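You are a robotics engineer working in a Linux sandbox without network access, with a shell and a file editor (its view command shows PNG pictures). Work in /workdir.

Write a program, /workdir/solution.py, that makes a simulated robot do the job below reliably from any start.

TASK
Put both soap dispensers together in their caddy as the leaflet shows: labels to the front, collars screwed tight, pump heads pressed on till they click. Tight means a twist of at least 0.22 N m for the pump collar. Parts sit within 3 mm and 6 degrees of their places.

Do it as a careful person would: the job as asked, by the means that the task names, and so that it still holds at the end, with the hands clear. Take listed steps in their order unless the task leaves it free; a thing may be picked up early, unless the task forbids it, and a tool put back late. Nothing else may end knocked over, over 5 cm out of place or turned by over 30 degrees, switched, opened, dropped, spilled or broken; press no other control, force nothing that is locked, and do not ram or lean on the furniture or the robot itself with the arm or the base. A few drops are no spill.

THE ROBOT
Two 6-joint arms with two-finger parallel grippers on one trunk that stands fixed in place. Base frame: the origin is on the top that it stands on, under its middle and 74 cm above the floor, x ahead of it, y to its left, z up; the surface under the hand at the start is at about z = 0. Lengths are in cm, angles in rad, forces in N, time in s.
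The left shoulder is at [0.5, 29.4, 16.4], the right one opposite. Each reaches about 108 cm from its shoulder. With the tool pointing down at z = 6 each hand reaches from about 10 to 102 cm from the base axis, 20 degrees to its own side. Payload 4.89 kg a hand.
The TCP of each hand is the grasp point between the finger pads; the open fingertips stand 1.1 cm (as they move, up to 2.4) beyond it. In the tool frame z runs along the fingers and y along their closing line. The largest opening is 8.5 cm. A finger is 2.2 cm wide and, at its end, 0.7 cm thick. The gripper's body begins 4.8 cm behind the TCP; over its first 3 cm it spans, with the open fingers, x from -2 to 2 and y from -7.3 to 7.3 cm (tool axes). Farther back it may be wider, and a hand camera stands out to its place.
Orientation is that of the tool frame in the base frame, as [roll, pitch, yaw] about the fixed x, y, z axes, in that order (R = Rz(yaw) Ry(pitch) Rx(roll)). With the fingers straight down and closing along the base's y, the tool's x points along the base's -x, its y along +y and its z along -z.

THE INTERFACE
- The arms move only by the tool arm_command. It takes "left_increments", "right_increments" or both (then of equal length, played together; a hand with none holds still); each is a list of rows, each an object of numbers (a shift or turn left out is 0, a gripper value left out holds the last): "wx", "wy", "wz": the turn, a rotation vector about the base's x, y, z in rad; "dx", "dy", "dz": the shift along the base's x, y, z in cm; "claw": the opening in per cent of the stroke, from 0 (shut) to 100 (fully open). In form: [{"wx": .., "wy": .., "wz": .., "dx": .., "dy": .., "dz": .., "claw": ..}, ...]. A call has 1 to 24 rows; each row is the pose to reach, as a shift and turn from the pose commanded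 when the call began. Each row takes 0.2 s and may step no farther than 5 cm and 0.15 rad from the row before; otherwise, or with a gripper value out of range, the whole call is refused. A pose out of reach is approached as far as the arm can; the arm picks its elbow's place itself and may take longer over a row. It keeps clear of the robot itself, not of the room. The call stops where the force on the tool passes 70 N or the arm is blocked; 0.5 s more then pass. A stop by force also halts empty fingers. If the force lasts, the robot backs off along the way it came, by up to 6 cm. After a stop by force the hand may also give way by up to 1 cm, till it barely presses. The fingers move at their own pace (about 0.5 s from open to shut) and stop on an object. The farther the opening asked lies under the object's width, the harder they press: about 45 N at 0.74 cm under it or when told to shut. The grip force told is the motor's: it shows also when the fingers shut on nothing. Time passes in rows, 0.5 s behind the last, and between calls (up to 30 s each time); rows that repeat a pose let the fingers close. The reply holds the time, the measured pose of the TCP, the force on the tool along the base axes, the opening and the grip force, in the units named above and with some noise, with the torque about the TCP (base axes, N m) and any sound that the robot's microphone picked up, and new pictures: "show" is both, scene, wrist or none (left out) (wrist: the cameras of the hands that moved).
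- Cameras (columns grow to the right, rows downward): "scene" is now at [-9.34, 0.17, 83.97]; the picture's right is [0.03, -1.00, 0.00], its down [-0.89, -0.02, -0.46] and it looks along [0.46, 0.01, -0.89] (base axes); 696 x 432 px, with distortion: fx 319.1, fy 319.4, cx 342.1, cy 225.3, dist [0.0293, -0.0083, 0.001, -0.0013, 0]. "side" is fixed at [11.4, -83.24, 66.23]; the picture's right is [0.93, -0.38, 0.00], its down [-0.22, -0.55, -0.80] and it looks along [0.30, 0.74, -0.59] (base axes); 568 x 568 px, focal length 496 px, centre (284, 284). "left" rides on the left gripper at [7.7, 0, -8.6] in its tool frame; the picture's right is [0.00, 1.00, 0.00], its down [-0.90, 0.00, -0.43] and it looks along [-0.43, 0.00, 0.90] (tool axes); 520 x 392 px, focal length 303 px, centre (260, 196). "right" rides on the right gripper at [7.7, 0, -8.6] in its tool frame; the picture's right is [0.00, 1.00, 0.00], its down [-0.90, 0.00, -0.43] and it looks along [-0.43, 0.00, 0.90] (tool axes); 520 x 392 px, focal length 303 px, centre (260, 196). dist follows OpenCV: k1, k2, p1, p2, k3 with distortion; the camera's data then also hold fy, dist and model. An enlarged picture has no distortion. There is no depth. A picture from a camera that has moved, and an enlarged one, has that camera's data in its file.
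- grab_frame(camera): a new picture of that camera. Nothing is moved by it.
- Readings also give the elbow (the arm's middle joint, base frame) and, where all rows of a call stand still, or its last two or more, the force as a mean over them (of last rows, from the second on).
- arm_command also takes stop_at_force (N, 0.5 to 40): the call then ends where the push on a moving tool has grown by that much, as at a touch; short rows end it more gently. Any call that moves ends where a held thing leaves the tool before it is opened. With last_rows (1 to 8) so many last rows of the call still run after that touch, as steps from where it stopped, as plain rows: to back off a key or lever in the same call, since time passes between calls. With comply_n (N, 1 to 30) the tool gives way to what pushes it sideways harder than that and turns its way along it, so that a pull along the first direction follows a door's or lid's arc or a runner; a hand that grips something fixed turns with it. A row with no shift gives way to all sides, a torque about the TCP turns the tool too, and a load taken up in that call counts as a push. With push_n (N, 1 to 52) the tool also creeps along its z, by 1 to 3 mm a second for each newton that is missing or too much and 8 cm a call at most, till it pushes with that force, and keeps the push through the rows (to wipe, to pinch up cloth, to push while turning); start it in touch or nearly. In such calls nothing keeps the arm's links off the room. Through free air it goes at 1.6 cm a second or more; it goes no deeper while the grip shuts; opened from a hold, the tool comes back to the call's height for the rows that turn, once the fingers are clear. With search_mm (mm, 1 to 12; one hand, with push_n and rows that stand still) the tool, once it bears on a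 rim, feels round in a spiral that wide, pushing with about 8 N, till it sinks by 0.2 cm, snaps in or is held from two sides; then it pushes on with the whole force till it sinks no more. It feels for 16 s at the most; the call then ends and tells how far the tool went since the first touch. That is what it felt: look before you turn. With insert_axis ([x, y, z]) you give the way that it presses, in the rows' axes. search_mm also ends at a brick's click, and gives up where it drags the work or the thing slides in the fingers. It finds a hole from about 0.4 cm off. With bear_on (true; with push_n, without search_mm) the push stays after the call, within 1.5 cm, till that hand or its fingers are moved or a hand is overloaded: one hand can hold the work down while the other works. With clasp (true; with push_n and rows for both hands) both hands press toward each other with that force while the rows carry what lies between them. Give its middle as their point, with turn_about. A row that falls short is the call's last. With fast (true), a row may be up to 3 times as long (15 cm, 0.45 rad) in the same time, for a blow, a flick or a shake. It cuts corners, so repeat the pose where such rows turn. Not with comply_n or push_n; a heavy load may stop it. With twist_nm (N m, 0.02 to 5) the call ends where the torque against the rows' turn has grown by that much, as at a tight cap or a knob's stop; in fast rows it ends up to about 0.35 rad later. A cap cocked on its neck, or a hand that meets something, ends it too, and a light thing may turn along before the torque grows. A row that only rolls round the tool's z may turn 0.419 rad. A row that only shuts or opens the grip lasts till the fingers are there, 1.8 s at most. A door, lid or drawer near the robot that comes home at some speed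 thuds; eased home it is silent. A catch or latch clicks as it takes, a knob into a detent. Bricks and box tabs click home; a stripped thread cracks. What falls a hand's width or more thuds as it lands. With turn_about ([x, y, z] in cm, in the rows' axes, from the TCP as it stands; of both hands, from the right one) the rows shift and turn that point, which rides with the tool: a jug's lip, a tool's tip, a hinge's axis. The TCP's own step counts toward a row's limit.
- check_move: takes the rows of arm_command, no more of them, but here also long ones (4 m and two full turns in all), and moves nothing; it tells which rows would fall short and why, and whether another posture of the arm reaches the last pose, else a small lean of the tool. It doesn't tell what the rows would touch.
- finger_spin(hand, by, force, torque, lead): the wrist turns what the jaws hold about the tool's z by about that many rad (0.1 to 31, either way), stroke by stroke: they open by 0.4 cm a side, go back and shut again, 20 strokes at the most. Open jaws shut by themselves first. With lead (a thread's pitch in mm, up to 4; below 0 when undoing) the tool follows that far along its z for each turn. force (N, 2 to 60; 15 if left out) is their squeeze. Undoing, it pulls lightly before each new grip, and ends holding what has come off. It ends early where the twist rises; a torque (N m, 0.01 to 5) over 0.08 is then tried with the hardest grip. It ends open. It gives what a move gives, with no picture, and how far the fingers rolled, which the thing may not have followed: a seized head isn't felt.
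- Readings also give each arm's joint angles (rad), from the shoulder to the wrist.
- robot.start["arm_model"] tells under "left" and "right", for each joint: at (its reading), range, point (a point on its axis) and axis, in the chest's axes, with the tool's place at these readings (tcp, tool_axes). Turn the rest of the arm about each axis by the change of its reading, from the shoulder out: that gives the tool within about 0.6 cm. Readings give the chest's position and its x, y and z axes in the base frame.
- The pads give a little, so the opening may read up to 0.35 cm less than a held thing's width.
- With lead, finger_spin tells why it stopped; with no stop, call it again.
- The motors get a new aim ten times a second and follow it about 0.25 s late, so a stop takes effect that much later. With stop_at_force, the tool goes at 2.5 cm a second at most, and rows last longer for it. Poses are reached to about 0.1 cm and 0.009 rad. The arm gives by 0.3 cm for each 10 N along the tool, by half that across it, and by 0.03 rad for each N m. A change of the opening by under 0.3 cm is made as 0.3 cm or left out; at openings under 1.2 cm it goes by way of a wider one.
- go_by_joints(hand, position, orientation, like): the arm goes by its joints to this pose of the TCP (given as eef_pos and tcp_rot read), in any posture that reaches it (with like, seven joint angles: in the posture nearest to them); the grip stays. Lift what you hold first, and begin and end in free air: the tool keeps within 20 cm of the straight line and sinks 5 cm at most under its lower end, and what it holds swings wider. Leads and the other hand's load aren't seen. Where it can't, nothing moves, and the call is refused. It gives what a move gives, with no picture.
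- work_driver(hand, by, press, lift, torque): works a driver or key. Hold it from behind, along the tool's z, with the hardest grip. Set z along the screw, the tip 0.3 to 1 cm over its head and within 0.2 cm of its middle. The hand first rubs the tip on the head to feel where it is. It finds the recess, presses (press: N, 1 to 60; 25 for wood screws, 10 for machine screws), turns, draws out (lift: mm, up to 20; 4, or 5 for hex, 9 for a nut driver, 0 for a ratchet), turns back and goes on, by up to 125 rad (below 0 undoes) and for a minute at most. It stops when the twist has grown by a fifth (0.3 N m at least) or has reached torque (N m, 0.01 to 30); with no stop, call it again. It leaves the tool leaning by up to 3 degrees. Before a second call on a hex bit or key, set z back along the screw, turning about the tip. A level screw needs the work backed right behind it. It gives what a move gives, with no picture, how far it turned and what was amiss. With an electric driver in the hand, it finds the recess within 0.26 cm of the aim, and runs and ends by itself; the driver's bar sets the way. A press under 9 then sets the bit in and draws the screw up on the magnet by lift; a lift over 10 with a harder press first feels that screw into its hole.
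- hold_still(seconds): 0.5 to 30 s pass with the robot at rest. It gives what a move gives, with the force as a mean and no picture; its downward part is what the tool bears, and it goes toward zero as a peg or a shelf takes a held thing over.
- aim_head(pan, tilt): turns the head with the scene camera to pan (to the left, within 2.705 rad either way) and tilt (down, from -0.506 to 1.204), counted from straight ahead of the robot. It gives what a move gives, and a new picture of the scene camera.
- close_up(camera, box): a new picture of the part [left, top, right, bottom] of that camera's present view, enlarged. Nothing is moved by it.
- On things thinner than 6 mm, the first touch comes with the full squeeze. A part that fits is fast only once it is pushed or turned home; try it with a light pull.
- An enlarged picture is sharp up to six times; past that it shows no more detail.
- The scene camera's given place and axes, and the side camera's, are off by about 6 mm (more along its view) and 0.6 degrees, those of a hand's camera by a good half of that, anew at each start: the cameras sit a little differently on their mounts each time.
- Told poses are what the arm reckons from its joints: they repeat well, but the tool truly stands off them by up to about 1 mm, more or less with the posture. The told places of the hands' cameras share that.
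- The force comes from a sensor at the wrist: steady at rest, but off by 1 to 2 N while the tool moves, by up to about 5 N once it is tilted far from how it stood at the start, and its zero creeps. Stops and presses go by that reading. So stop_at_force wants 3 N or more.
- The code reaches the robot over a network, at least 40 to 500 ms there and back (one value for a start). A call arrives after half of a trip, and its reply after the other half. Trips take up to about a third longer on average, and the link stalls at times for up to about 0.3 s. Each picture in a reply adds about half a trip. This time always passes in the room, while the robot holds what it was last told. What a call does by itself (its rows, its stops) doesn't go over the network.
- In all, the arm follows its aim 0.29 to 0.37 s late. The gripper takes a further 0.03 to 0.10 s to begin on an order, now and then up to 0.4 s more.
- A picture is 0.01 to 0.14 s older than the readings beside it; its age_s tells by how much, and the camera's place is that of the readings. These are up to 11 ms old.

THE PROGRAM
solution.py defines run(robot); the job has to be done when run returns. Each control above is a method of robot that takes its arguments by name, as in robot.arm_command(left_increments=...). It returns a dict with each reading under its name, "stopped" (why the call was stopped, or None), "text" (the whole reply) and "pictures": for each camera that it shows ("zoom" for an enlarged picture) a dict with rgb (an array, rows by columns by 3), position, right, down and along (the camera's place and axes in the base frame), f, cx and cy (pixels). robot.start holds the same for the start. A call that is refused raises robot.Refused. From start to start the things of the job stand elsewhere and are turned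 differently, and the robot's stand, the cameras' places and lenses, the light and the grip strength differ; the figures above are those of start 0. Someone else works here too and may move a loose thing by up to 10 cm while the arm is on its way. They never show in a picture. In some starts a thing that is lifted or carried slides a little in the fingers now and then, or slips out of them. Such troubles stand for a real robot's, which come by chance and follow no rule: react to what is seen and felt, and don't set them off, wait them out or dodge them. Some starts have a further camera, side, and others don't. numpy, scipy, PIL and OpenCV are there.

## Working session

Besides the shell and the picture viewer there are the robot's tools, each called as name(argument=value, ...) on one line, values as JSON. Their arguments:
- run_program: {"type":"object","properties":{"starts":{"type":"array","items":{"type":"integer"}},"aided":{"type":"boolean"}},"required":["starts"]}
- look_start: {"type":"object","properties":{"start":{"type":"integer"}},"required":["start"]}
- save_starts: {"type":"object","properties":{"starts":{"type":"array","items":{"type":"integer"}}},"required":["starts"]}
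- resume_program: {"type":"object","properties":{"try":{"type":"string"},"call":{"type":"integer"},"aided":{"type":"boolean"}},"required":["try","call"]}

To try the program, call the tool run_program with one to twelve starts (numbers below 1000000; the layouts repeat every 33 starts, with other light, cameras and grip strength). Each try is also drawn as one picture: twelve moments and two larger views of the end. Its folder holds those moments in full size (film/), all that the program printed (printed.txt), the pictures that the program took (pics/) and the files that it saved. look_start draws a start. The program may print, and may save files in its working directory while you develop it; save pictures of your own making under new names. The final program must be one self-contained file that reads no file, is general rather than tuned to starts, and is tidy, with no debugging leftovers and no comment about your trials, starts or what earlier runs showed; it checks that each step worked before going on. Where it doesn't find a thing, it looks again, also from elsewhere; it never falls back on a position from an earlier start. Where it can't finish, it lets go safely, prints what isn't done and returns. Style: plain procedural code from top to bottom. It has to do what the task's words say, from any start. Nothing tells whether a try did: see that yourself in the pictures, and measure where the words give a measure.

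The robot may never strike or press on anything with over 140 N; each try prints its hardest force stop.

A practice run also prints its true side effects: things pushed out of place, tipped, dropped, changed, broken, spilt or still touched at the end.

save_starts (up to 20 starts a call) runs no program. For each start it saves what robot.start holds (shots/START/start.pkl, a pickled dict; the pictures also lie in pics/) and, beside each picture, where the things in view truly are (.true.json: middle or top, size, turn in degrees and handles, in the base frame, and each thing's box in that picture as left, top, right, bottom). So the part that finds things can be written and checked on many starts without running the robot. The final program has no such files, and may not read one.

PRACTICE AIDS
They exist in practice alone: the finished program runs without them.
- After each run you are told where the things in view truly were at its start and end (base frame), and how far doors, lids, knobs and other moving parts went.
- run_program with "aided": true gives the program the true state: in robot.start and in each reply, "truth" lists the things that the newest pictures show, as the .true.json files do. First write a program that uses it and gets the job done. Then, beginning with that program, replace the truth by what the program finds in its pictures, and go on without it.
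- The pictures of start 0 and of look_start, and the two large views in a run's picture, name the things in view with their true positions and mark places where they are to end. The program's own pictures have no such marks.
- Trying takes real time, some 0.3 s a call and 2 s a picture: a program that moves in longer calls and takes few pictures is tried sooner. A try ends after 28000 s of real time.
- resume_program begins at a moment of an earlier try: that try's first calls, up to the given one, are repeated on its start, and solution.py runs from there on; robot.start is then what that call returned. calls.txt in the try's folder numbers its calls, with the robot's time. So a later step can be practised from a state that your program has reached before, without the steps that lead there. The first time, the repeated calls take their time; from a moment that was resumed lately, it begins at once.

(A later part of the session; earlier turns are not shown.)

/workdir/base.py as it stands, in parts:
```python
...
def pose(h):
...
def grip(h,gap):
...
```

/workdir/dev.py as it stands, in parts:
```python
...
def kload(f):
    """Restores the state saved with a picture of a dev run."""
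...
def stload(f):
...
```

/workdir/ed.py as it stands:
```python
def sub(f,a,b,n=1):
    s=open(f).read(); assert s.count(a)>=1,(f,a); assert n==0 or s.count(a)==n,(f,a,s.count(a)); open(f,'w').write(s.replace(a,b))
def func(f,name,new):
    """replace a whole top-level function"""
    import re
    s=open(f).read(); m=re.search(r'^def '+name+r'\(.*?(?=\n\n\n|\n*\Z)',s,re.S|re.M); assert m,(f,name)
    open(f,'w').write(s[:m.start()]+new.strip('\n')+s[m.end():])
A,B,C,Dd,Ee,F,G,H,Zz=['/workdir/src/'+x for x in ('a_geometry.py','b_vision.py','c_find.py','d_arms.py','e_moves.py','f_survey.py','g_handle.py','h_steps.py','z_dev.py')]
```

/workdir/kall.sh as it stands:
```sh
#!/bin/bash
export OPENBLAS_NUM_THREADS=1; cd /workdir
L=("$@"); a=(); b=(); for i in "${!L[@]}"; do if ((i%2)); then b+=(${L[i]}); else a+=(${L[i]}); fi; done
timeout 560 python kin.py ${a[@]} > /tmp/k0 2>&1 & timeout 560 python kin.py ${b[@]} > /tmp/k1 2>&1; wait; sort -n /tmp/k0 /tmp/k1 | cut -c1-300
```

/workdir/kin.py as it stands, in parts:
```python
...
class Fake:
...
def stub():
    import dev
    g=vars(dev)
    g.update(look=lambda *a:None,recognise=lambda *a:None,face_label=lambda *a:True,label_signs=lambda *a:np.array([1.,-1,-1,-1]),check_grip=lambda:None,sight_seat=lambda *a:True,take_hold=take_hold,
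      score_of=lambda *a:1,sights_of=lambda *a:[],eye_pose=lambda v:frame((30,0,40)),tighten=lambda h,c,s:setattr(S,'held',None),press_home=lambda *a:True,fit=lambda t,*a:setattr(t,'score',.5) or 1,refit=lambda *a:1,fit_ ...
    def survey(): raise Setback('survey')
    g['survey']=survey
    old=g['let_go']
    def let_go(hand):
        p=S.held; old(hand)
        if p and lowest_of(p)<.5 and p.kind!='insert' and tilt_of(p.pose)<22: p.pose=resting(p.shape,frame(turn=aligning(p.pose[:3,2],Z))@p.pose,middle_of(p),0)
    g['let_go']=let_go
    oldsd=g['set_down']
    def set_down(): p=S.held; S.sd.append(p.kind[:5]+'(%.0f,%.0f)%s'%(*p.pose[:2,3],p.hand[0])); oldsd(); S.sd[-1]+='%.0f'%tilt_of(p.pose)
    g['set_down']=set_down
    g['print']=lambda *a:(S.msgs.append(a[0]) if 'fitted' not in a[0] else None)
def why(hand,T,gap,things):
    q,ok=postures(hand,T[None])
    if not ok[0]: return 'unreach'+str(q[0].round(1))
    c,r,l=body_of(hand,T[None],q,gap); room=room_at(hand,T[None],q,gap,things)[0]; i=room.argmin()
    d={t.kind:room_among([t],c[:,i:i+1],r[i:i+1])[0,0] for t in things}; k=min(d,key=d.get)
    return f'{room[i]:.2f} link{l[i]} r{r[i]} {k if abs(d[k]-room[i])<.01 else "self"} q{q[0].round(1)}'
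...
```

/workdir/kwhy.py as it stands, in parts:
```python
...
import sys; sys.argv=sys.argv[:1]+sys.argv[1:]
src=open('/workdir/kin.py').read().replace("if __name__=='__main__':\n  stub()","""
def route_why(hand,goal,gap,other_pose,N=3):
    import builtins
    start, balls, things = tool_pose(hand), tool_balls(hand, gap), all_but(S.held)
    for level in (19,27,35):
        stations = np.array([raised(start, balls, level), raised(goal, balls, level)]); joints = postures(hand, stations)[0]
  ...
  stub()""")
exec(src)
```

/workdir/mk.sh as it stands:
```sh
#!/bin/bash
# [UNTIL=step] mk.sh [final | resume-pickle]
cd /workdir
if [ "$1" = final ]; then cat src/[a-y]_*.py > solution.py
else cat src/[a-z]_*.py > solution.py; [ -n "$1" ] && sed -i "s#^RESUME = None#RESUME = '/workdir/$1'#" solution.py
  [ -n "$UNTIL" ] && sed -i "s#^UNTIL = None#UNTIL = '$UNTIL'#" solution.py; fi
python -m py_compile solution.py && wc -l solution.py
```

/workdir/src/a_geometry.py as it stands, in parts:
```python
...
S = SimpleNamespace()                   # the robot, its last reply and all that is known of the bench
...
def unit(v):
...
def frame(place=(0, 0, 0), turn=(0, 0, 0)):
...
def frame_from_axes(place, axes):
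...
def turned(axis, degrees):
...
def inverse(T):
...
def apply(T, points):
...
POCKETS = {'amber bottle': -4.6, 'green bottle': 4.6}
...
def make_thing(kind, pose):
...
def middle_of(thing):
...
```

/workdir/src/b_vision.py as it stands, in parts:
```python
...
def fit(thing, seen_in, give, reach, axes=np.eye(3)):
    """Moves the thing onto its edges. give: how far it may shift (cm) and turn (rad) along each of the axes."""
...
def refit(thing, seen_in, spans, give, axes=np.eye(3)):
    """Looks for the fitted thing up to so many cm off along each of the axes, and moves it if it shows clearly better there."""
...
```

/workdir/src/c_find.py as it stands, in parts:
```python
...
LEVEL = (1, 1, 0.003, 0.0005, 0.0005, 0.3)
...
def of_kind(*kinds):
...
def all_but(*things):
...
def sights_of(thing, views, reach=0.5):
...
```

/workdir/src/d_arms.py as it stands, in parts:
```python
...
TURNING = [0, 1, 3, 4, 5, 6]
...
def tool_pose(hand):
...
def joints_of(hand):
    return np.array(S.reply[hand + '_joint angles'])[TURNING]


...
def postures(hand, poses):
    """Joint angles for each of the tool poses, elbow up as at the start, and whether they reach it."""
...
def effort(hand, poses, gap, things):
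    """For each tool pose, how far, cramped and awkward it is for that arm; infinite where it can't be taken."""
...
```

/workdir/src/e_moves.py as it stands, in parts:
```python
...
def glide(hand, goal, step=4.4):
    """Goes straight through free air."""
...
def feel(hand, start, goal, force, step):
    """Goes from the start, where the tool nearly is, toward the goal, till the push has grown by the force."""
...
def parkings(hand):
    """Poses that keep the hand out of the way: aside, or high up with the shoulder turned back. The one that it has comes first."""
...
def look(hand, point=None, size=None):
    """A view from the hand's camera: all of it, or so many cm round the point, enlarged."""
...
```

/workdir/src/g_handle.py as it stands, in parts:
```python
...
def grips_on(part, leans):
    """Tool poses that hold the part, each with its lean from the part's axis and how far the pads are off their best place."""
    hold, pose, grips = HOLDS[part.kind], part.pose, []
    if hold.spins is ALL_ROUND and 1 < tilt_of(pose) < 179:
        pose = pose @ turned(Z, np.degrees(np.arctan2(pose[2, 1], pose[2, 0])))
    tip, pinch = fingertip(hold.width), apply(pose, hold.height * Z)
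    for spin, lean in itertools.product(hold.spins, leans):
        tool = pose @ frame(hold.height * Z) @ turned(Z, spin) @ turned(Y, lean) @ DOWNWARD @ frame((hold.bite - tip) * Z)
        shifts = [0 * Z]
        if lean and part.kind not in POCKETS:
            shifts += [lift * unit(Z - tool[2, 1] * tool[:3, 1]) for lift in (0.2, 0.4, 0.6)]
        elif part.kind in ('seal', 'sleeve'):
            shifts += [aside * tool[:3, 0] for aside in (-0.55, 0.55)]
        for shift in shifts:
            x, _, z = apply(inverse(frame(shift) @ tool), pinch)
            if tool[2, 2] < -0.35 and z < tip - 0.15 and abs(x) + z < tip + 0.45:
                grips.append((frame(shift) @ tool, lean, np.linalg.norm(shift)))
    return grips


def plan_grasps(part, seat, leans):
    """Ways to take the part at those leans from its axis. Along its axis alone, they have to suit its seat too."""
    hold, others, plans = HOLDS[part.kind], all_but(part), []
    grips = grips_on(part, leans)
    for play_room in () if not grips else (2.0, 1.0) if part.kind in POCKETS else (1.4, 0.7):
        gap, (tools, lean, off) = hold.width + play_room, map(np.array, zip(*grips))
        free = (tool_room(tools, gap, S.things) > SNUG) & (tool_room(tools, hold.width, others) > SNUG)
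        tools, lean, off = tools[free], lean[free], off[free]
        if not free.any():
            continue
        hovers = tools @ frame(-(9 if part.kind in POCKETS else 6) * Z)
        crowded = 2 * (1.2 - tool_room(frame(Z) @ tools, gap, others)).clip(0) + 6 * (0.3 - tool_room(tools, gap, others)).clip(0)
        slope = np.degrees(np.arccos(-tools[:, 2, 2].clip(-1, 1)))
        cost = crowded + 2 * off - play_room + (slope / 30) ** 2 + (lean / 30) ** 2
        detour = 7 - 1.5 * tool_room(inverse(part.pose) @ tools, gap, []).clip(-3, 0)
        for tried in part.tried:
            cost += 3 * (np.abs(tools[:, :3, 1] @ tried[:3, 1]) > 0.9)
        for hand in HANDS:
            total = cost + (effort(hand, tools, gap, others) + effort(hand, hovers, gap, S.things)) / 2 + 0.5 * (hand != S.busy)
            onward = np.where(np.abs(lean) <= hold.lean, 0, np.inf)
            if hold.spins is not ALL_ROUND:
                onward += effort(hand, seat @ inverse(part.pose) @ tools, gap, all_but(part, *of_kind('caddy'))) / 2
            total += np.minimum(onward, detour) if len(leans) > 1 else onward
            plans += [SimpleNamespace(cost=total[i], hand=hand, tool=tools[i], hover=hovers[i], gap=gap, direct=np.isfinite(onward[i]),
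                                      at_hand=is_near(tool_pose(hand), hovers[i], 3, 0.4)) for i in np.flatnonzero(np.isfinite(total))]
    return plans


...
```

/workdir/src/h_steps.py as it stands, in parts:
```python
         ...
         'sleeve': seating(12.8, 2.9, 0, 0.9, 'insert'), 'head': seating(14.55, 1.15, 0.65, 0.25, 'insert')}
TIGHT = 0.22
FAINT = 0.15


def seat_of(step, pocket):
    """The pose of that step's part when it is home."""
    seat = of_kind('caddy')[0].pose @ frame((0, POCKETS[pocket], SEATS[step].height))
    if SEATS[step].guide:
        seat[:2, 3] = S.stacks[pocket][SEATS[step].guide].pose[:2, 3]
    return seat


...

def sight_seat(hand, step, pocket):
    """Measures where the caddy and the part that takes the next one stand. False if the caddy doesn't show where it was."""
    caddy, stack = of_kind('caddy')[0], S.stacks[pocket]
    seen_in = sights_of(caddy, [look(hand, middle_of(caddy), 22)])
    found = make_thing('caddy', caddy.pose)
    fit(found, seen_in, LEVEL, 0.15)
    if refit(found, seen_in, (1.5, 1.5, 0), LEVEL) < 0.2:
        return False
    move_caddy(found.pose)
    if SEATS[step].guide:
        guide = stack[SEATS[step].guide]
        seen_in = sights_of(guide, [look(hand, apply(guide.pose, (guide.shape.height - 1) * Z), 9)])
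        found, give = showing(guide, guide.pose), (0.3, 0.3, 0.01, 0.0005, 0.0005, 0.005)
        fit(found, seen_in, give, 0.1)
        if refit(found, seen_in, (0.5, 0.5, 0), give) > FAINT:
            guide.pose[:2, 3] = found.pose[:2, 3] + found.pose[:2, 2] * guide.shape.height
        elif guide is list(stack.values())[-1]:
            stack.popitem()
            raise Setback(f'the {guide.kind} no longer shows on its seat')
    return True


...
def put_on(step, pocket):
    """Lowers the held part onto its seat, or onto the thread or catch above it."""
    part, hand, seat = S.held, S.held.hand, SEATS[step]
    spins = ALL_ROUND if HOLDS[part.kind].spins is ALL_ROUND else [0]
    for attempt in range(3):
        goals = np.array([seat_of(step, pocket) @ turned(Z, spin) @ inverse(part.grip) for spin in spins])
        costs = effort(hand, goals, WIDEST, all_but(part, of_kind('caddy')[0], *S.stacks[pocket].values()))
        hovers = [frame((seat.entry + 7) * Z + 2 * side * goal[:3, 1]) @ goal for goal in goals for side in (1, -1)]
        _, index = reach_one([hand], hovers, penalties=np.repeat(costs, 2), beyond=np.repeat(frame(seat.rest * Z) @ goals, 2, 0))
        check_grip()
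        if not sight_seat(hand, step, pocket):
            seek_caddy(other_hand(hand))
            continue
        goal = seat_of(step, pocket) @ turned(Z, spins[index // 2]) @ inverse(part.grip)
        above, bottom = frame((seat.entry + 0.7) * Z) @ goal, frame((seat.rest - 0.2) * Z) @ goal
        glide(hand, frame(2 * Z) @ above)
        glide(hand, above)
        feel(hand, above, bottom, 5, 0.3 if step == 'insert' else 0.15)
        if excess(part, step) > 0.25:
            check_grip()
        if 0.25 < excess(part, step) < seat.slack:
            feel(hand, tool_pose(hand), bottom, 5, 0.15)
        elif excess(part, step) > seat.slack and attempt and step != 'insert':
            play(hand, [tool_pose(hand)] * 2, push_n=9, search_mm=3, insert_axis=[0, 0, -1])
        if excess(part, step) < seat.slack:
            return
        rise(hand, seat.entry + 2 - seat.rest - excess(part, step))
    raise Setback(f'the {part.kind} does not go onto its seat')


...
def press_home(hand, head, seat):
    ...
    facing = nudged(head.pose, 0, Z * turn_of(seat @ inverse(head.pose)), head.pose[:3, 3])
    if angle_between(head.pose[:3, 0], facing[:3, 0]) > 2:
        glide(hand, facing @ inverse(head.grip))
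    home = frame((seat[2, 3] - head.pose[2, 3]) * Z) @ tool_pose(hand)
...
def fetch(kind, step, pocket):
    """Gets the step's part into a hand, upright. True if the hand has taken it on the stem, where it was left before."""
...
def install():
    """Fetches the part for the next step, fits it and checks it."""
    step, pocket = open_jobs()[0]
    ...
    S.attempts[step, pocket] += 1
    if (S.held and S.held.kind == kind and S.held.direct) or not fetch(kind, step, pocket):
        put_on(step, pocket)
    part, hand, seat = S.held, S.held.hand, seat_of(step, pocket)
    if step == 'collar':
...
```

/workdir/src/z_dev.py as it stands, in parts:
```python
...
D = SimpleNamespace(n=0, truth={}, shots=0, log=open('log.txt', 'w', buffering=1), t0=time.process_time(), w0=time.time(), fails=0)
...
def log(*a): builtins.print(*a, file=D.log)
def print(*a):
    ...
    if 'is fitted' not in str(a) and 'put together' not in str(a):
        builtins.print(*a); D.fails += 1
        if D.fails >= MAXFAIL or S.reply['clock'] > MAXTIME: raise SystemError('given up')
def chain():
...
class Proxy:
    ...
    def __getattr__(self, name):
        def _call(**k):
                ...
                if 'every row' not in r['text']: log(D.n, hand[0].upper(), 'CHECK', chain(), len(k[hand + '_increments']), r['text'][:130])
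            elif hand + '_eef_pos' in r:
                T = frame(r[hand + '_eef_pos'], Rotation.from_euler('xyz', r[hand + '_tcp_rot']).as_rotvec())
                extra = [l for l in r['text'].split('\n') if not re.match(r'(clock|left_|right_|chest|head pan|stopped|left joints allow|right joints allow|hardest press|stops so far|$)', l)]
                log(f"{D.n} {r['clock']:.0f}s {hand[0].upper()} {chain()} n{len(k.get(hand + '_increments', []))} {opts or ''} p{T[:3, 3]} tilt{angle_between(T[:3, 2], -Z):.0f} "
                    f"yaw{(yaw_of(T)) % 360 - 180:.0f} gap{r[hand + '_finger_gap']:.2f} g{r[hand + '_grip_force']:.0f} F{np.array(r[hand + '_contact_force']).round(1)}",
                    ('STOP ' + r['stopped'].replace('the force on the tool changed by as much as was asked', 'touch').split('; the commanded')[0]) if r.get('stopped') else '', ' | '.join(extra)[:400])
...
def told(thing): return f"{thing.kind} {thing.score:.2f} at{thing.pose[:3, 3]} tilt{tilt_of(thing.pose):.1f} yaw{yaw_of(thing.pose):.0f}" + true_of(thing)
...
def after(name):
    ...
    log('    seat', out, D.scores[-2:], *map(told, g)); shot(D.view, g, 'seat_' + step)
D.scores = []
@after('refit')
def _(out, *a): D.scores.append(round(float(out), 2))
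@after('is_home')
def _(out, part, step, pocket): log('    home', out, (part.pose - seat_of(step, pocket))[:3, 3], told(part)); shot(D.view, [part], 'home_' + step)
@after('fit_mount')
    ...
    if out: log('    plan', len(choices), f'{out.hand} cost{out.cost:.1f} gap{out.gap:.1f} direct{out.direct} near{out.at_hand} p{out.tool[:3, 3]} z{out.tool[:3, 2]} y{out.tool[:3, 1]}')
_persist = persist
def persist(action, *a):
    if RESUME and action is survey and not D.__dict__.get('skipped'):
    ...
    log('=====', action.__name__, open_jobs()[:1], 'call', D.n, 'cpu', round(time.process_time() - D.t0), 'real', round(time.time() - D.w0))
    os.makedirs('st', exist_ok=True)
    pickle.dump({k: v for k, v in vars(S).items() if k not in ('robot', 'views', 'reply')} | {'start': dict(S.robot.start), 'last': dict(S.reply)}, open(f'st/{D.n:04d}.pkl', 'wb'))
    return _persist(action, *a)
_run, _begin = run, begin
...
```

```bash
cd /workdir && awk '/===== install/{c++} c>=2' runs/023_start28/log.txt | cut -c1-270 | grep -v 'close_up' | head -120
```

```text
===== install [('bottle', 'green bottle')] call 85 cpu 30 real 272
87 152s R travel<reach_one<inspect<grasp n9  p[48.66 17.33 23.16] tilt26 yaw5 gap8.53 g0 F[-1.2 -0.1  0.1]  
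90 158s R park<travel<reach_one<inspect n19  p[ 39.94 -46.01  42.04] tilt0 yaw0 gap8.53 g0 F[ 0.1  0.4 -0.4]  
92 162s L travel<reach_one<inspect<grasp n14  p[50.05 31.94 23.96] tilt1 yaw-90 gap8.53 g0 F[-0.2  0.   0.4]  
    recognise green bottle 0.53 at[44.38 26.64  2.66] tilt90.0 yaw53 err[ 0.03  0.05 -0.04] truetilt90 dyaw-116
    label True [12.13 -1.25  0.   -0.91] green bottle 0.53 at[44.38 26.64  2.66] tilt90.0 yaw-127 err[ 0.03  0.05 -0.04] truetilt90 dyaw64
95 167s L travel<hover_over<grasp<fetch n14  p[53.7  24.81 11.81] tilt15 yaw-11 gap7.43 g0 F[-0.4 -0.7  1.5]  
    plan 1 left cost13.3 gap7.4 directFalse nearFalse p[51.38 25.26  3.16] z[-0.25  0.05 -0.97] y[0.19 0.98 0.  ]
    recognise green bottle 0.57 at[44.36 26.61  2.66] tilt90.0 yaw-104 err[-0.    0.01 -0.04] truetilt90 dyaw87
    label True [19.85 -1.24  0.   -0.91] green bottle 0.57 at[44.36 26.61  2.66] tilt90.0 yaw-104 err[-0.    0.01 -0.04] truetilt90 dyaw87
98 172s L travel<hover_over<grasp<fetch n2  p[53.58 24.82 11.88] tilt15 yaw-11 gap7.43 g0 F[ 0.1 -0.4  1.1]  
    plan 1 left cost12.9 gap7.4 directFalse nearTrue p[51.35 25.22  3.16] z[-0.25  0.05 -0.97] y[0.19 0.98 0.  ]
99 176s L feel<grasp<fetch<install n19 {'stop_at_force': 8} p[51.4  25.12  3.22] tilt15 yaw-11 gap7.43 g0 F[ 0.  -0.8  1.3]  
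100 178s L set_gap<take_hold<grasp<fetch n1  p[51.39 25.19  3.19] tilt15 yaw-11 gap4.44 g0 F[ 0.1 -0.7  1.4]  
## 178 s: the fingers missed the green bottle
101 179s L back_off n3  p[52.88 24.92  8.95] tilt15 yaw-11 gap4.44 g0 F[-0.1 -0.8  0.1]  
103 184s L travel<reach_one<inspect<grasp n16  p[54.78 30.49 23.7 ] tilt14 yaw-91 gap8.53 g0 F[ 0.1 -1.   0.7]  
106 189s L travel<reach_one<inspect<grasp n15  p[48.46 17.18 23.21] tilt25 yaw5 gap8.53 g0 F[-1.1  0.4  2. ]  
    recognise green bottle -0.01 at[44.45 26.63  2.66] tilt90.0 yaw171 err[ 3.29 -8.51 -0.04] truetilt90 dyaw-19
## 189 s: the green bottle is not where it was seen
109 194s L park<travel<overview<survey n11  p[40.98 28.02 53.95] tilt0 yaw0 gap8.53 g0 F[-0.6 -0.1  0. ]  
111 198s R travel<overview<survey<next_part n11  p[ 33.03 -10.    35.21] tilt22 yaw-2 gap8.53 g0 F[-1.  -0.3 -0.5]  
112 R grab_frame look<overview<survey<next_part
114 200s R travel<overview<survey<next_part n6  p[ 42.23 -24.91  34.94] tilt26 yaw-2 gap8.53 g0 F[-1.6  0.4 -0.8]  
115 R grab_frame look<overview<survey<next_part
117 203s R travel<overview<survey<next_part n6  p[ 43.07 -41.94  35.19] tilt22 yaw-1 gap8.53 g0 F[-1.4  0.5 -0.6]  
118 R grab_frame look<overview<survey<next_part
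120 206s R park<travel<overview<survey n5  p[ 40.01 -45.96  41.97] tilt0 yaw0 gap8.53 g0 F[ 0.1  0.4 -0.2]  
122 210s L travel<overview<survey<next_part n13  p[45.83 28.71 35.2 ] tilt42 yaw15 gap8.53 g0 F[-0.5 -1.   2.8]  
123 L grab_frame look<overview<survey<next_part
125 213s L travel<overview<survey<next_part n6  p[30.63 20.6  35.11] tilt33 yaw8 gap8.53 g0 F[ 0.2 -1.   2.3]  
126 L grab_frame look<overview<survey<next_part
128 215s L travel<overview<survey<next_part n5  p[38.52  6.48 35.01] tilt24 yaw-0 gap8.53 g0 F[ 0.5 -0.7  1.4]  
129 L grab_frame look<overview<survey<next_part
     pump board 0.44 at[ 29.6  -29.26   0.  ] tilt0.0 yaw176
     caddy 0.41 at[28.28 -4.34  0.  ] tilt0.0 yaw163 err[-0.02  0.06  0.  ] truetilt0 dyaw-0
     bottle board 0.71 at[29.95 19.1   0.  ] tilt0.0 yaw-180 err[-0.05  0.1  -0.2 ] truetilt0 dyaw0
     leaflet 0.45 at[52.   -4.87  0.  ] tilt0.0 yaw-180 err[ 0.    0.12 -0.05] truetilt0 dyaw0
     basket 0.25 at[ 31.84 -60.11   0.  ] tilt0.0 yaw178
     amber bottle 0.37 at[29.73  0.03  0.8 ] tilt0.0 yaw163 err[ 0.03  0.03 -0.05] truetilt0 dyaw-0
     green bottle 0.37 at[41.08 33.08  2.66] tilt90.0 yaw106 err[-0.07  0.13 -0.04] truetilt90 dyaw-84
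     insert 0.42 at[ 37.37 -25.24   1.4 ] tilt0.0 yaw175 err[ 0.07  0.06 -0.  ] truetilt0 dyaw-1
     insert 0.35 at[ 36.79 -34.27   1.4 ] tilt0.0 yaw178 err[-0.01 -0.07  0.  ] truetilt0 dyaw2
     head 0.38 at[ 29.85 -24.71   1.  ] tilt0.0 yaw176 err[ 0.02  0.08 -0.  ] truetilt0 dyaw0
     head 0.37 at[ 29.3  -33.72   1.  ] tilt0.0 yaw176 err[ 0.07  0.08 -0.  ] truetilt0 dyaw-0
     collar 0.50 at[ 22.07 -20.69   1.  ] tilt0.0 yaw3 err[-0.03  0.11 -0.  ] truetilt0 dyaw-173
     collar 0.45 at[ 18.95 -37.46   1.  ] tilt0.0 yaw-5 err[-0.05  0.04 -0.  ] truetilt0 dyaw69
     seal 0.52 at[13.2   8.37  0.  ] tilt0.0 yaw0 err[0.   0.07 0.  ] truetilt0 dyaw-72
     seal 0.32 at[23.14 29.26  0.83] tilt60.3 yaw90 err[-0.07  0.11  0.03] truetilt55 dyaw0
     sleeve 0.37 at[ 39.69 -14.32  -0.  ] tilt0.0 yaw-0 err[ 0.09 -0.02 -0.  ] truetilt0 dyaw-167
     sleeve 0.23 at[ 11.04 -16.67  -0.  ] tilt0.0 yaw-1 err[-0.06  0.03 -0.  ] truetilt0 dyaw-65
    spare green bottle 0.37 at[41.08 33.08  2.66] tilt90.0 yaw106 err[-0.07  0.13 -0.04] truetilt90 dyaw-84
    spare seal 0.15 at[ 39.67 -14.27   0.  ] tilt0.0 yaw0 err[ 26.47 -22.57   0.  ] truetilt0 dyaw-72
    spare sleeve 0.18 at[ 38.9  -38.79   1.52] tilt86.2 yaw-2 err[ -0.1  -24.51   0.96] truetilt0 dyaw-169
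    cpu 50 corr {'left': array([-0.33, -0.05,  0.19,  0.01,  0.36,  0.08]), 'right': array([ 0.04,  0.15,  0.47, -0.03, -0.23, -0.04])}
131 231s L travel<reach_one<inspect<grasp n7  p[42.75 21.29 20.28] tilt36 yaw4 gap8.53 g0 F[-1.7  0.9  3.7]  
134 236s L travel<reach_one<inspect<grasp n17  p[46.57 40.46 23.92] tilt0 yaw-90 gap8.53 g0 F[-0.6 -0.5  0.1]  
    recognise green bottle 0.51 at[41.09 33.16  2.67] tilt90.0 yaw56 err[-0.05  0.13 -0.03] truetilt90 dyaw-134
    label True [11.05 -2.12  0.   -1.39] green bottle 0.51 at[41.09 33.16  2.67] tilt90.0 yaw-124 err[-0.05  0.13 -0.03] truetilt90 dyaw46
137 243s L travel<hover_over<grasp<fetch n17  p[50.41 34.79 11.9 ] tilt15 yaw10 gap7.43 g0 F[ 0.2 -0.1  0.7]  
    plan 1 left cost13.4 gap7.4 directFalse nearFalse p[48.11 34.39  3.16] z[-0.25 -0.04 -0.97] y[-0.17  0.99  0.  ]
    recognise green bottle 0.56 at[41.05 33.06  2.66] tilt90.0 yaw177 err[-0.09  0.04 -0.04] truetilt90 dyaw-13
    label True [19.98 -2.11  0.   -1.28] green bottle 0.56 at[41.05 33.06  2.66] tilt90.0 yaw177 err[-0.09  0.04 -0.04] truetilt90 dyaw-13
140 247s L travel<hover_over<grasp<fetch n2  p[50.34 34.67 11.88] tilt15 yaw10 gap7.43 g0 F[-0.3 -0.6  1.1]  
    plan 1 left cost12.9 gap7.4 directFalse nearTrue p[48.07 34.3   3.16] z[-0.25 -0.04 -0.97] y[-0.17  0.98 -0.  ]
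141 252s L feel<grasp<fetch<install n20 {'stop_at_force': 8} p[48.1  34.31  3.14] tilt15 yaw10 gap7.43 g0 F[ 0.  -1.2  0.8]  
142 253s L set_gap<take_hold<grasp<fetch n1  p[48.1  34.31  3.15] tilt15 yaw10 gap5.40 g22 F[ 0.2 -0.9  1.7]  
143 255s L glide<rise<lift<fetch n1  p[48.05 34.3   4.04] tilt15 yaw10 gap5.40 g22 F[-0.2 -0.6 -1.2]  
144 256s L glide<lift<fetch<install n2  p[49.12 34.48  8.02] tilt15 yaw10 gap5.40 g22 F[-0.3 -0.6 -1. ]  
    grip [6.79 0.   2.28] axis [-0.97 -0.   -0.26] green bottle 0.47 at[42.08 33.23  7.59] tilt90.2 yaw-20 err[-0.06  0.01 -0.03] truetilt90 dyaw150
147 263s L travel<reach_one<set_down<fetch n20  p[47.24 25.32 22.04] tilt15 yaw119 gap5.40 g22 F[ 0.4 -0.2 -2. ]  
148 265s L travel<reach_one<set_down<fetch n4  p[47.21 25.29  6.53] tilt15 yaw120 gap5.40 g22 F[-0.1 -0.6 -1.6]  
149 269s L feel<set_down<fetch<install n15 {'stop_at_force': 4} p[47.26 25.3   3.15] tilt15 yaw120 gap5.40 g22 F[-0.5 -0.8  0.4] STOP stopped in row 15 (left hand): touch 
150 270s L set_gap<let_go<set_down<fetch n1  p[47.27 25.3   3.15] tilt15 yaw120 gap6.64 g0 F[-0.5 -0.4 -0.4]  
151 272s L glide<set_down<fetch<install n3  p[46.45 26.61  8.95] tilt15 yaw120 gap6.64 g0 F[-0.6 -0.9 -0.8]  
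153 277s L travel<reach_one<inspect<grasp n20  p[50.26 28.19 22.24] tilt6 yaw-0 gap8.53 g0 F[-0.3 -0.4 -0.2]  
154 281s L travel<reach_one<inspect<grasp n14  p[52.86 28.92 23.67] tilt14 yaw-91 gap8.53 g0 F[-1.1  0.1  0.8]  
157 286s L travel<reach_one<inspect<grasp n15  p[43.09 19.13 23.76] tilt14 yaw1 gap8.53 g0 F[-1.1  0.2  1.1]  
    recognise green bottle 0.52 at[50.93 19.25  2.66] tilt90.0 yaw-133 err[ 0.04  0.1  -0.04] truetilt90 dyaw-74
    label True [13.34 -1.14  0.   -1.41] green bottle 0.52 at[50.93 19.25  2.66] tilt90.0 yaw-133 err[ 0.04  0.1  -0.04] truetilt90 dyaw-74
160 293s L travel<hover_over<grasp<fetch n20  p[43.1  32.3  17.37] tilt60 yaw121 gap6.44 g0 F[ 1.5 -3.4 -0.4]  
161 295s L travel<hover_over<grasp<fetch n3  p[43.18 32.32  7.49] tilt60 yaw121 gap6.44 g0 F[ 1.3 -3.4  0. ]  
    plan 1 left cost8.0 gap6.4 directTrue nearFalse p[47.13 25.65  2.92] z[ 0.44 -0.74 -0.5 ] y[-0.86 -0.51 -0.  ]
    recognise green bottle 0.48 at[50.91 19.26  2.66] tilt90.0 yaw-146 err[ 0.01  0.11 -0.04] truetilt90 dyaw-87
    label True [19.86 -1.16  0.   -1.42] green bottle 0.48 at[50.91 19.26  2.66] tilt90.0 yaw-146 err[ 0.01  0.11 -0.04] truetilt90 dyaw-87
164 299s L travel<hover_over<grasp<fetch n2  p[43.06 32.44  7.39] tilt60 yaw121 gap6.44 g0 F[ 1.1 -3.1 -0.2]  
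    plan 1 left cost7.2 gap6.4 directTrue nearTrue p[47.09 25.65  2.92] z[ 0.44 -0.74 -0.5 ] y[-0.86 -0.51 -0.  ]
165 304s L feel<grasp<fetch<install n20 {'stop_at_force': 8} p[47.11 25.61  2.88] tilt60 yaw121 gap6.44 g0 F[ 0.6 -2.9 -0.6]  
166 305s L set_gap<take_hold<grasp<fetch n1  p[47.11 25.61  2.89] tilt60 yaw121 gap5.40 g22 F[ 0.8 -1.8 -0.1]  
167 306s L glide<rise<lift<fetch n1  p[47.08 25.61  3.85] tilt60 yaw121 gap5.40 g21 F[ 1.  -3.4 -2.4]  
168 308s L glide<lift<fetch<install n2  p[45.33 28.58  5.91] tilt60 yaw121 gap5.40 g22 F[ 1.5 -3.3 -2.1]  
## 308 s: no clear way was found
169 309s L back_off n3  p[42.72 33.03  8.85] tilt60 yaw121 gap5.40 g21 F[ 1.1 -3.4 -2.6]  
## 309 s: no clear way was found
GIVEN UP
cpu 63
```

```bash
cd /workdir && python - <<'E'
import sys; sys.path.insert(0,'/workdir')
from ed import *
sub(Zz,"        builtins.print(*a); D.fails += 1\n","        builtins.print(*a); D.fails += 1; snapshot('fail')\n")
sub(Zz,"""    os.makedirs('st', exist_ok=True)
    pickle.dump({k: v for k, v in vars(S).items() if k not in ('robot', 'views', 'reply')} | {'start': dict(S.robot.start), 'last': dict(S.reply)}, open(f'st/{D.n:04d}.pkl', 'wb'))
""","    snapshot('st')\n")
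sub(Zz,"_persist = persist\n","""def snapshot(folder):
    os.makedirs(folder, exist_ok=True)
    pickle.dump({k: v for k, v in vars(S).items() if k not in ('robot', 'views', 'reply')} | {'start': dict(S.robot.start), 'last': dict(S.reply)}, open(f'{folder}/{D.n:04d}.pkl', 'wb'))
_persist = persist
""")
E
cat > kst.py <<'E'
"""helpers: continue kinematically from a saved state"""
import sys; sys.path.insert(0,'/workdir')
_a=sys.argv; sys.argv=sys.argv[:1]
_src=open('/workdir/kwhy.py').read().replace("exec(src)","exec(src.split('if __name__')[0])"); exec(_src); sys.argv=_a
import dev
def fake_from(f):
    stload(f); R=Fake(S.robot.start); R.bad=[]; R.r=dict(S.reply); S.robot=R; S.msgs=[]; S.sd=[]; S.verdict=''; return R
def put(hand,T,gap):
    r=S.robot.r; q,ok=postures(hand,T[None]); j=np.zeros(7); j[TURNING]=q[0]
    r[hand+'_eef_pos']=T[:3,3]; r[hand+'_tcp_rot']=Rotation.from_matrix(T[:3,:3]).as_euler('xyz'); r[hand+'_joint angles']=j; r[hand+'_finger_gap']=gap; S.reply=r
def tool_from(p,z,y):
    z=unit(z); y=unit(y-np.dot(y,z)*z); return frame_from_axes(p,[np.cross(y,z),y,z])
E
cat > /tmp/p5.py <<'E'
import sys; sys.path.insert(0,'/workdir')
from kst import *
kload(sorted(glob.glob('runs/023_start28/k/*.pkl'))[-1]); T=S.things
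fake_from('runs/023_start28/st/0085.pkl'); S.things=T; b=of_kind('green bottle')[0]; b.pose=b.pose
print(b.pose.round(2))
for side in range(4):
    P=b.pose@turned(Z,90*side); print(side,P[:3,0].round(2))
b.pose=max([b.pose@turned(Z,90*side) for side in range(4)],key=lambda P:P[2,0])
tool=tool_from((47.11,25.61,2.89),(.44,-.74,-.5),(-.86,-.51,0)); put('left',tool,5.4); put('right',parkings('right')[0],8.5)
b.hand,b.gap,b.grip='left',5.4,inverse(tool)@b.pose; S.held=b; put('left',frame(Z)@tool@frame(-4*Z),5.4); S.busy='left'
goal=seat_of('bottle','green bottle')@inverse(b.grip); print(goal.round(2))
for side in (1,-1):
    h=frame(9.8*Z+2*side*goal[:3,1])@goal; print(effort('left',h,8.5,all_but(b)), postures('left',h[None]), joints_of('left')); route_why('left',h,8.5,tool_pose('right'))
print(effort('left',goal,8.5,all_but(b,of_kind('caddy')[0])))
E
OPENBLAS_NUM_THREADS=1 python /tmp/p5.py
```

```text
[[-0.    0.86 -0.51 50.93]
 [-0.    0.51  0.86 19.25]
 [ 1.    0.    0.    2.66]
 [ 0.    0.    0.    1.  ]]
0 [-0. -0.  1.]
1 [0.86 0.51 0.  ]
2 [ 0.  0. -1.]
3 [-0.86 -0.51 -0.  ]
[[-0.83  0.29  0.48 26.73]
 [ 0.25  0.96 -0.15 -8.65]
 [-0.5   0.   -0.86  8.22]
 [ 0.    0.    0.    1.  ]]
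[3.038] (array([[1.065, 0.088, 2.131, 2.613, 1.928, 0.695]]), array([ True])) [-0.638  0.187  2.75   2.763  0.535  1.369]
    left goal [27. -7. 18.] other [ 40. -46.  42.] lvl 19 reach True 0.26 row 28/29 outer link5 r0.0 room 1.87 want 1.57 end 1.87 amber bottle 1.87 [27. -4. 11.]
    left goal [27. -7. 18.] other [ 40. -46.  42.] lvl 27 reach True 0.26 row 32/33 outer link5 r0.0 room 1.87 want 1.57 end 1.87 amber bottle 1.87 [27. -4. 11.]
    left goal [27. -7. 18.] other [ 40. -46.  42.] lvl 35 reach True 0.26 row 36/37 outer link5 r0.0 room 1.87 want 1.57 end 1.87 amber bottle 1.87 [27. -4. 11.]
[3.324] (array([[1.126, 0.162, 2.037, 2.573, 1.95 , 0.755]]), array([ True])) [-0.638  0.187  2.75   2.763  0.535  1.369]
    left goal [ 26. -11.  18.] other [ 40. -46.  42.] lvl 19 reach True 0.26 row 21/29 outer link5 r0.0 room 2.43 want 1.70 end 3.00 amber bottle 2.43 [32.  2. 15.]
    left goal [ 26. -11.  18.] other [ 40. -46.  42.] lvl 27 reach True 0.26 row 1/33 self link2 r4.3 room 2.60 want 1.70 end 3.00 arm base 3.0 [18. 50. 27.]
    left goal [ 26. -11.  18.] other [ 40. -46.  42.] lvl 35 reach True 0.26 row 1/37 self link2 r4.3 room 2.60 want 1.70 end 3.00 arm base 3.0 [18. 50. 27.]
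[inf]
```

```bash
cd /workdir && cat > /tmp/e4.py <<'E'
import sys; sys.path.insert(0,'/workdir')
from ed import *
sub(G,"""            shifts += [aside * tool[:3, 0] for aside in (-0.55, 0.55)]
        for shift in shifts:
            x, _, z = apply(inverse(frame(shift) @ tool), pinch)
            if tool[2, 2] < -0.35 and z < tip - 0.15 and abs(x) + z < tip + 0.45:
                grips.append((frame(shift) @ tool, lean, np.linalg.norm(shift)))
""","""            shifts += [aside * tool[:3, 0] for aside in (-0.55, 0.55)]
        elif part.kind in POCKETS and abs(lean) > 60:
            shifts += [-lower * pose[:3, 2] for lower in (2.4, 4.8)]
        for shift in shifts if tool[2, 2] < -0.35 else []:
            x, _, z = apply(inverse(frame(shift) @ tool), pinch)
            if part.kind in POCKETS or (z < tip - 0.15 and abs(x) + z < tip + 0.45):
                grips.append((frame(shift) @ tool, lean, np.linalg.norm(shift) / (3 if part.kind in POCKETS else 1)))
""")
sub(G,"onward += effort(hand, seat @ inverse(part.pose) @ tools, gap, all_but(part, *of_kind('caddy'))) / 2",
      "onward += effort(hand, seat @ inverse(part.pose) @ tools, hold.width + 1.5, all_but(part, *of_kind('caddy'))) / 2")
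sub(H,"""    if (S.held and S.held.kind == kind and S.held.direct) or not fetch(kind, step, pocket):
        put_on(step, pocket)
""","""    if S.held and S.held.kind == kind and S.held.direct:
        S.held.direct = False
        put_on(step, pocket)
    elif not fetch(kind, step, pocket):
        put_on(step, pocket)
""")
sub(H,'''"""Fetches the part for the next step, fits it and checks it."""''','''"""Fetches the part for the next step, fits it and checks it. A part still in hand gets one more try with that grip."""''')
sub(H,"""def sight_seat(hand, step, pocket):
    \"\"\"Measures where the caddy and the part that takes the next one stand. False if the caddy doesn't show where it was.\"\"\"
    caddy, stack = of_kind('caddy')[0], S.stacks[pocket]
    seen_in = sights_of(caddy, [look(hand, middle_of(caddy), 22)])
    found = make_thing('caddy', caddy.pose)
    fit(found, seen_in, LEVEL, 0.15)
    if refit(found, seen_in, (1.5, 1.5, 0), LEVEL) < 0.2:
        return False
""","""def sight_caddy(hand):
    \"\"\"The caddy as the hand's camera shows it near its place.\"\"\"
    caddy = of_kind('caddy')[0]
    seen_in = sights_of(caddy, [look(hand, middle_of(caddy), 22)])
    found = make_thing('caddy', caddy.pose)
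    fit(found, seen_in, LEVEL, 0.15)
    refit(found, seen_in, (1.5, 1.5, 0), LEVEL)
    return found


def sight_seat(hand, step, pocket):
    \"\"\"Measures where the caddy and the part that takes the next one stand. False if the caddy doesn't show where it was.\"\"\"
    found, stack = sight_caddy(hand), S.stacks[pocket]
    if found.score < 0.2:
        return False
""")
sub(H,"""        feel(hand, above, bottom, 5, 0.3 if step == 'insert' else 0.15)
        if excess""","""        if feel(hand, above, bottom, 5, 0.3 if step == 'insert' else 0.15) and sight_caddy(hand).score < 0.06:
            glide(hand, above)
            continue
        if excess""")
sub(Zz,"D.scores = []\n","""D.scores = []
@after('sight_caddy')
def _(out, hand):
    if out: log('    caddy', (out.pose - of_kind('caddy')[0].pose)[:2, 3], told(out))
""")
sub('/workdir/kin.py',"sight_seat=lambda *a:True,","sight_seat=lambda *a:True,sight_caddy=lambda *a:SimpleNamespace(score=1),")
E
python /tmp/e4.py; cat > /tmp/p6.py <<'E'
import sys; sys.path.insert(0,'/workdir')
from kst import *
kload('runs/023_start24/k/0095.pkl'); T=S.things
fake_from('runs/023_start24/st/0089.pkl'); S.things=T; b=of_kind('green bottle')[0]
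P=plan_grasps(b,seat_of('bottle','green bottle'),range(-135,136,15))
for p in sorted(P,key=lambda p:p.cost)[:40]:
    if p.gap>7: 
        q=postures(p.hand,p.tool[None])[0]; print(p.hand,round(p.cost,1),p.tool[:3,3].round(1),p.tool[:3,2].round(2),p.tool[:3,0].round(1),why(p.hand,p.tool,p.gap,all_but(b)))
E
sed -i 's/i=room.argmin()$/i=room.argmin(); j=i; i=i%len(r)/; s/return f.{room\[i\]:.2f} link{l\[i\]} r{r\[i\]} {k if abs(d\[k\]-room\[i\])<.01 else "self"}/return f'"'"'{room[j]:.2f} link{l[i]} r{r[i]} {k if j>=len(r) else "self"}/' kin.py; grep -n "def why" -A5 kin.py | tail -3; OPENBLAS_NUM_THREADS=1 python /tmp/p6.py
```

```text
50-    c,r,l=body_of(hand,T[None],q,gap); room=room_at(hand,T[None],q,gap,things)[0]; i=room.argmin(); j=i; i=i%len(r)
51-    d={t.kind:room_among([t],c[:,i:i+1],r[i:i+1])[0,0] for t in things}; k=min(d,key=d.get)
52-    return f'{room[j]:.2f} link{l[i]} r{r[i]} {k if j>=len(r) else "self"} q{q[0].round(1)}'
right 22.3 [21.2 42.1  3.2] [-0. -0. -1.] [-0.3  1.  -0. ] 0.54 link1 r5.8 mast q[1.2 1.  0.8 1.8 1.6 2.5]
right 23.9 [21.9 39.8  3.2] [-0. -0. -1.] [-0.3  1.  -0. ] 1.11 link1 r5.8 mast q[1.2 1.  0.9 1.9 1.6 2.5]
right 25.1 [21.9 39.8  3.2] [-0. -0. -1.] [ 0.3 -1.   0. ] 1.12 link1 r5.8 mast q[ 1.2  1.   0.9  1.9  1.6 -0.6]
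right 25.7 [21.2 42.1  3.2] [-0. -0. -1.] [ 0.3 -1.   0. ] 0.55 link1 r5.8 mast q[ 1.2  1.   0.8  1.8  1.6 -0.6]
right 25.8 [22.6 37.5  3.2] [-0. -0. -1.] [ 0.3 -1.   0. ] 1.71 link5 r0.35 arm base q[ 1.2  0.9  1.   2.   1.6 -0.7]
right 26.7 [21.2 42.   3.2] [-0.07  0.25 -0.97] [ 0.3 -0.9 -0.3] 1.31 link5 r1.35 self q[ 1.2  0.9  1.1  2.2  1.4 -0.7]
right 26.8 [22.6 37.5  3.2] [-0. -0. -1.] [-0.3  1.  -0. ] 1.71 link5 r0.35 arm base q[1.2 0.9 1.  2.  1.6 2.5]
right 27.2 [21.2 42.   3.2] [-0.07  0.25 -0.97] [-0.3  0.9  0.3] 1.31 link5 r1.35 self q[1.2 0.9 1.1 2.2 1.4 2.5]
right 27.5 [21.9 39.7  3.2] [-0.07  0.25 -0.97] [ 0.3 -0.9 -0.3] 1.53 link5 r0.35 arm base q[ 1.2  0.9  1.2  2.3  1.4 -0.7]
right 28.4 [21.9 39.7  3.2] [-0.07  0.25 -0.97] [-0.3  0.9  0.3] 1.53 link5 r0.35 arm base q[1.2 0.9 1.2 2.3 1.4 2.5]
right 29.0 [22.6 37.4  3.2] [-0.07  0.25 -0.97] [ 0.3 -0.9 -0.3] 1.53 link5 r0.35 arm base q[ 1.1  0.8  1.3  2.3  1.4 -0.7]
right 29.9 [22.6 37.4  3.2] [-0.07  0.25 -0.97] [-0.3  0.9  0.3] 1.53 link5 r0.35 arm base q[1.1 0.8 1.3 2.3 1.4 2.4]
right 30.8 [21.3 41.8  3.1] [-0.14  0.48 -0.87] [ 0.2 -0.8 -0.5] 1.41 link5 r0.35 arm base q[ 1.1  0.9  1.3  2.6  1.2 -0.7]
right 31.8 [21.9 39.5  3.1] [-0.14  0.48 -0.87] [ 0.2 -0.8 -0.5] 1.41 link5 r0.35 arm base q[ 1.1  0.8  1.4  2.7  1.2 -0.7]
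right 31.8 [21.3 41.8  3.1] [-0.14  0.48 -0.87] [-0.2  0.8  0.5] 1.41 link5 r0.35 arm base q[1.1 0.9 1.3 2.6 1.2 2.5]
left 31.8 [22.6 37.2  3.1] [-0.14  0.48 -0.87] [ 0.2 -0.8 -0.5] 0.79 link3 r4.8 self q[ 0.1 -0.3  2.8  2.2  2.   2.1]
left 31.8 [22.6 37.2  3.1] [-0.14  0.48 -0.87] [-0.2  0.8  0.5] 0.79 link3 r4.8 self q[ 0.1 -0.3  2.8  2.2  2.  -1.1]
right 32.7 [21.9 39.5  3.1] [-0.14  0.48 -0.87] [-0.2  0.8  0.5] 1.41 link5 r0.35 arm base q[1.1 0.8 1.4 2.7 1.2 2.5]
right 33.2 [22.6 37.2  3.1] [-0.14  0.48 -0.87] [ 0.2 -0.8 -0.5] 1.41 link5 r0.35 arm base q[ 1.1  0.8  1.5  2.7  1.2 -0.7]
right 34.1 [22.6 37.2  3.1] [-0.14  0.48 -0.87] [-0.2  0.8  0.5] 1.41 link5 r0.35 arm base q[1.1 0.8 1.5 2.7 1.2 2.4]
```

```bash
cd /workdir && python - <<'E'
import sys; sys.path.insert(0,'/workdir')
from ed import *
sub(H,"TIGHT = 0.22\n","TIGHT = 0.22\nPOCKET_PLAY = 2.6                       # tightening turns a bottle clockwise in its pocket by up to so many degrees\n")
sub(H,"    return seat\n","    return seat @ turned(Z, -POCKET_PLAY / 2 if step == 'head' else 0)\n")
sub(H,"facing[:3, 0]) > 2:","facing[:3, 0]) > 1.5:")
E
./kall.sh 0 10 24 28 1 6 11 14; ./mk.sh
```

```text
0 views [3, 3, 5, 5] 2 t 57 368 cpu 22 ok [] [] []
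1 views [3, 3, 5, 6] 2 t 56 341 cpu 22 ok ['seal(46,38)l0'] [] []
6 views [3, 3, 5, 6] 2 t 58 347 cpu 22 ok [] [] []
10 views [3, 2, 4, 3] 2 t 55 356 cpu 19 ok [] [] []
11 views [3, 3, 5, 6] 2 t 57 350 cpu 22 ok [] [] []
14 views [3, 3, 5, 5] 2 t 55 350 cpu 20 ok [] [] []
24 views [3, 3, 5, 5] 2 t 55 395 cpu 25 ok ['green(24,36)r0'] [] []
28 views [3, 2, 4, 3] 2 t 55 407 cpu 26 ok ['green(47,30)l90', 'green(28,14)l0'] [] []
1778 solution.py
```

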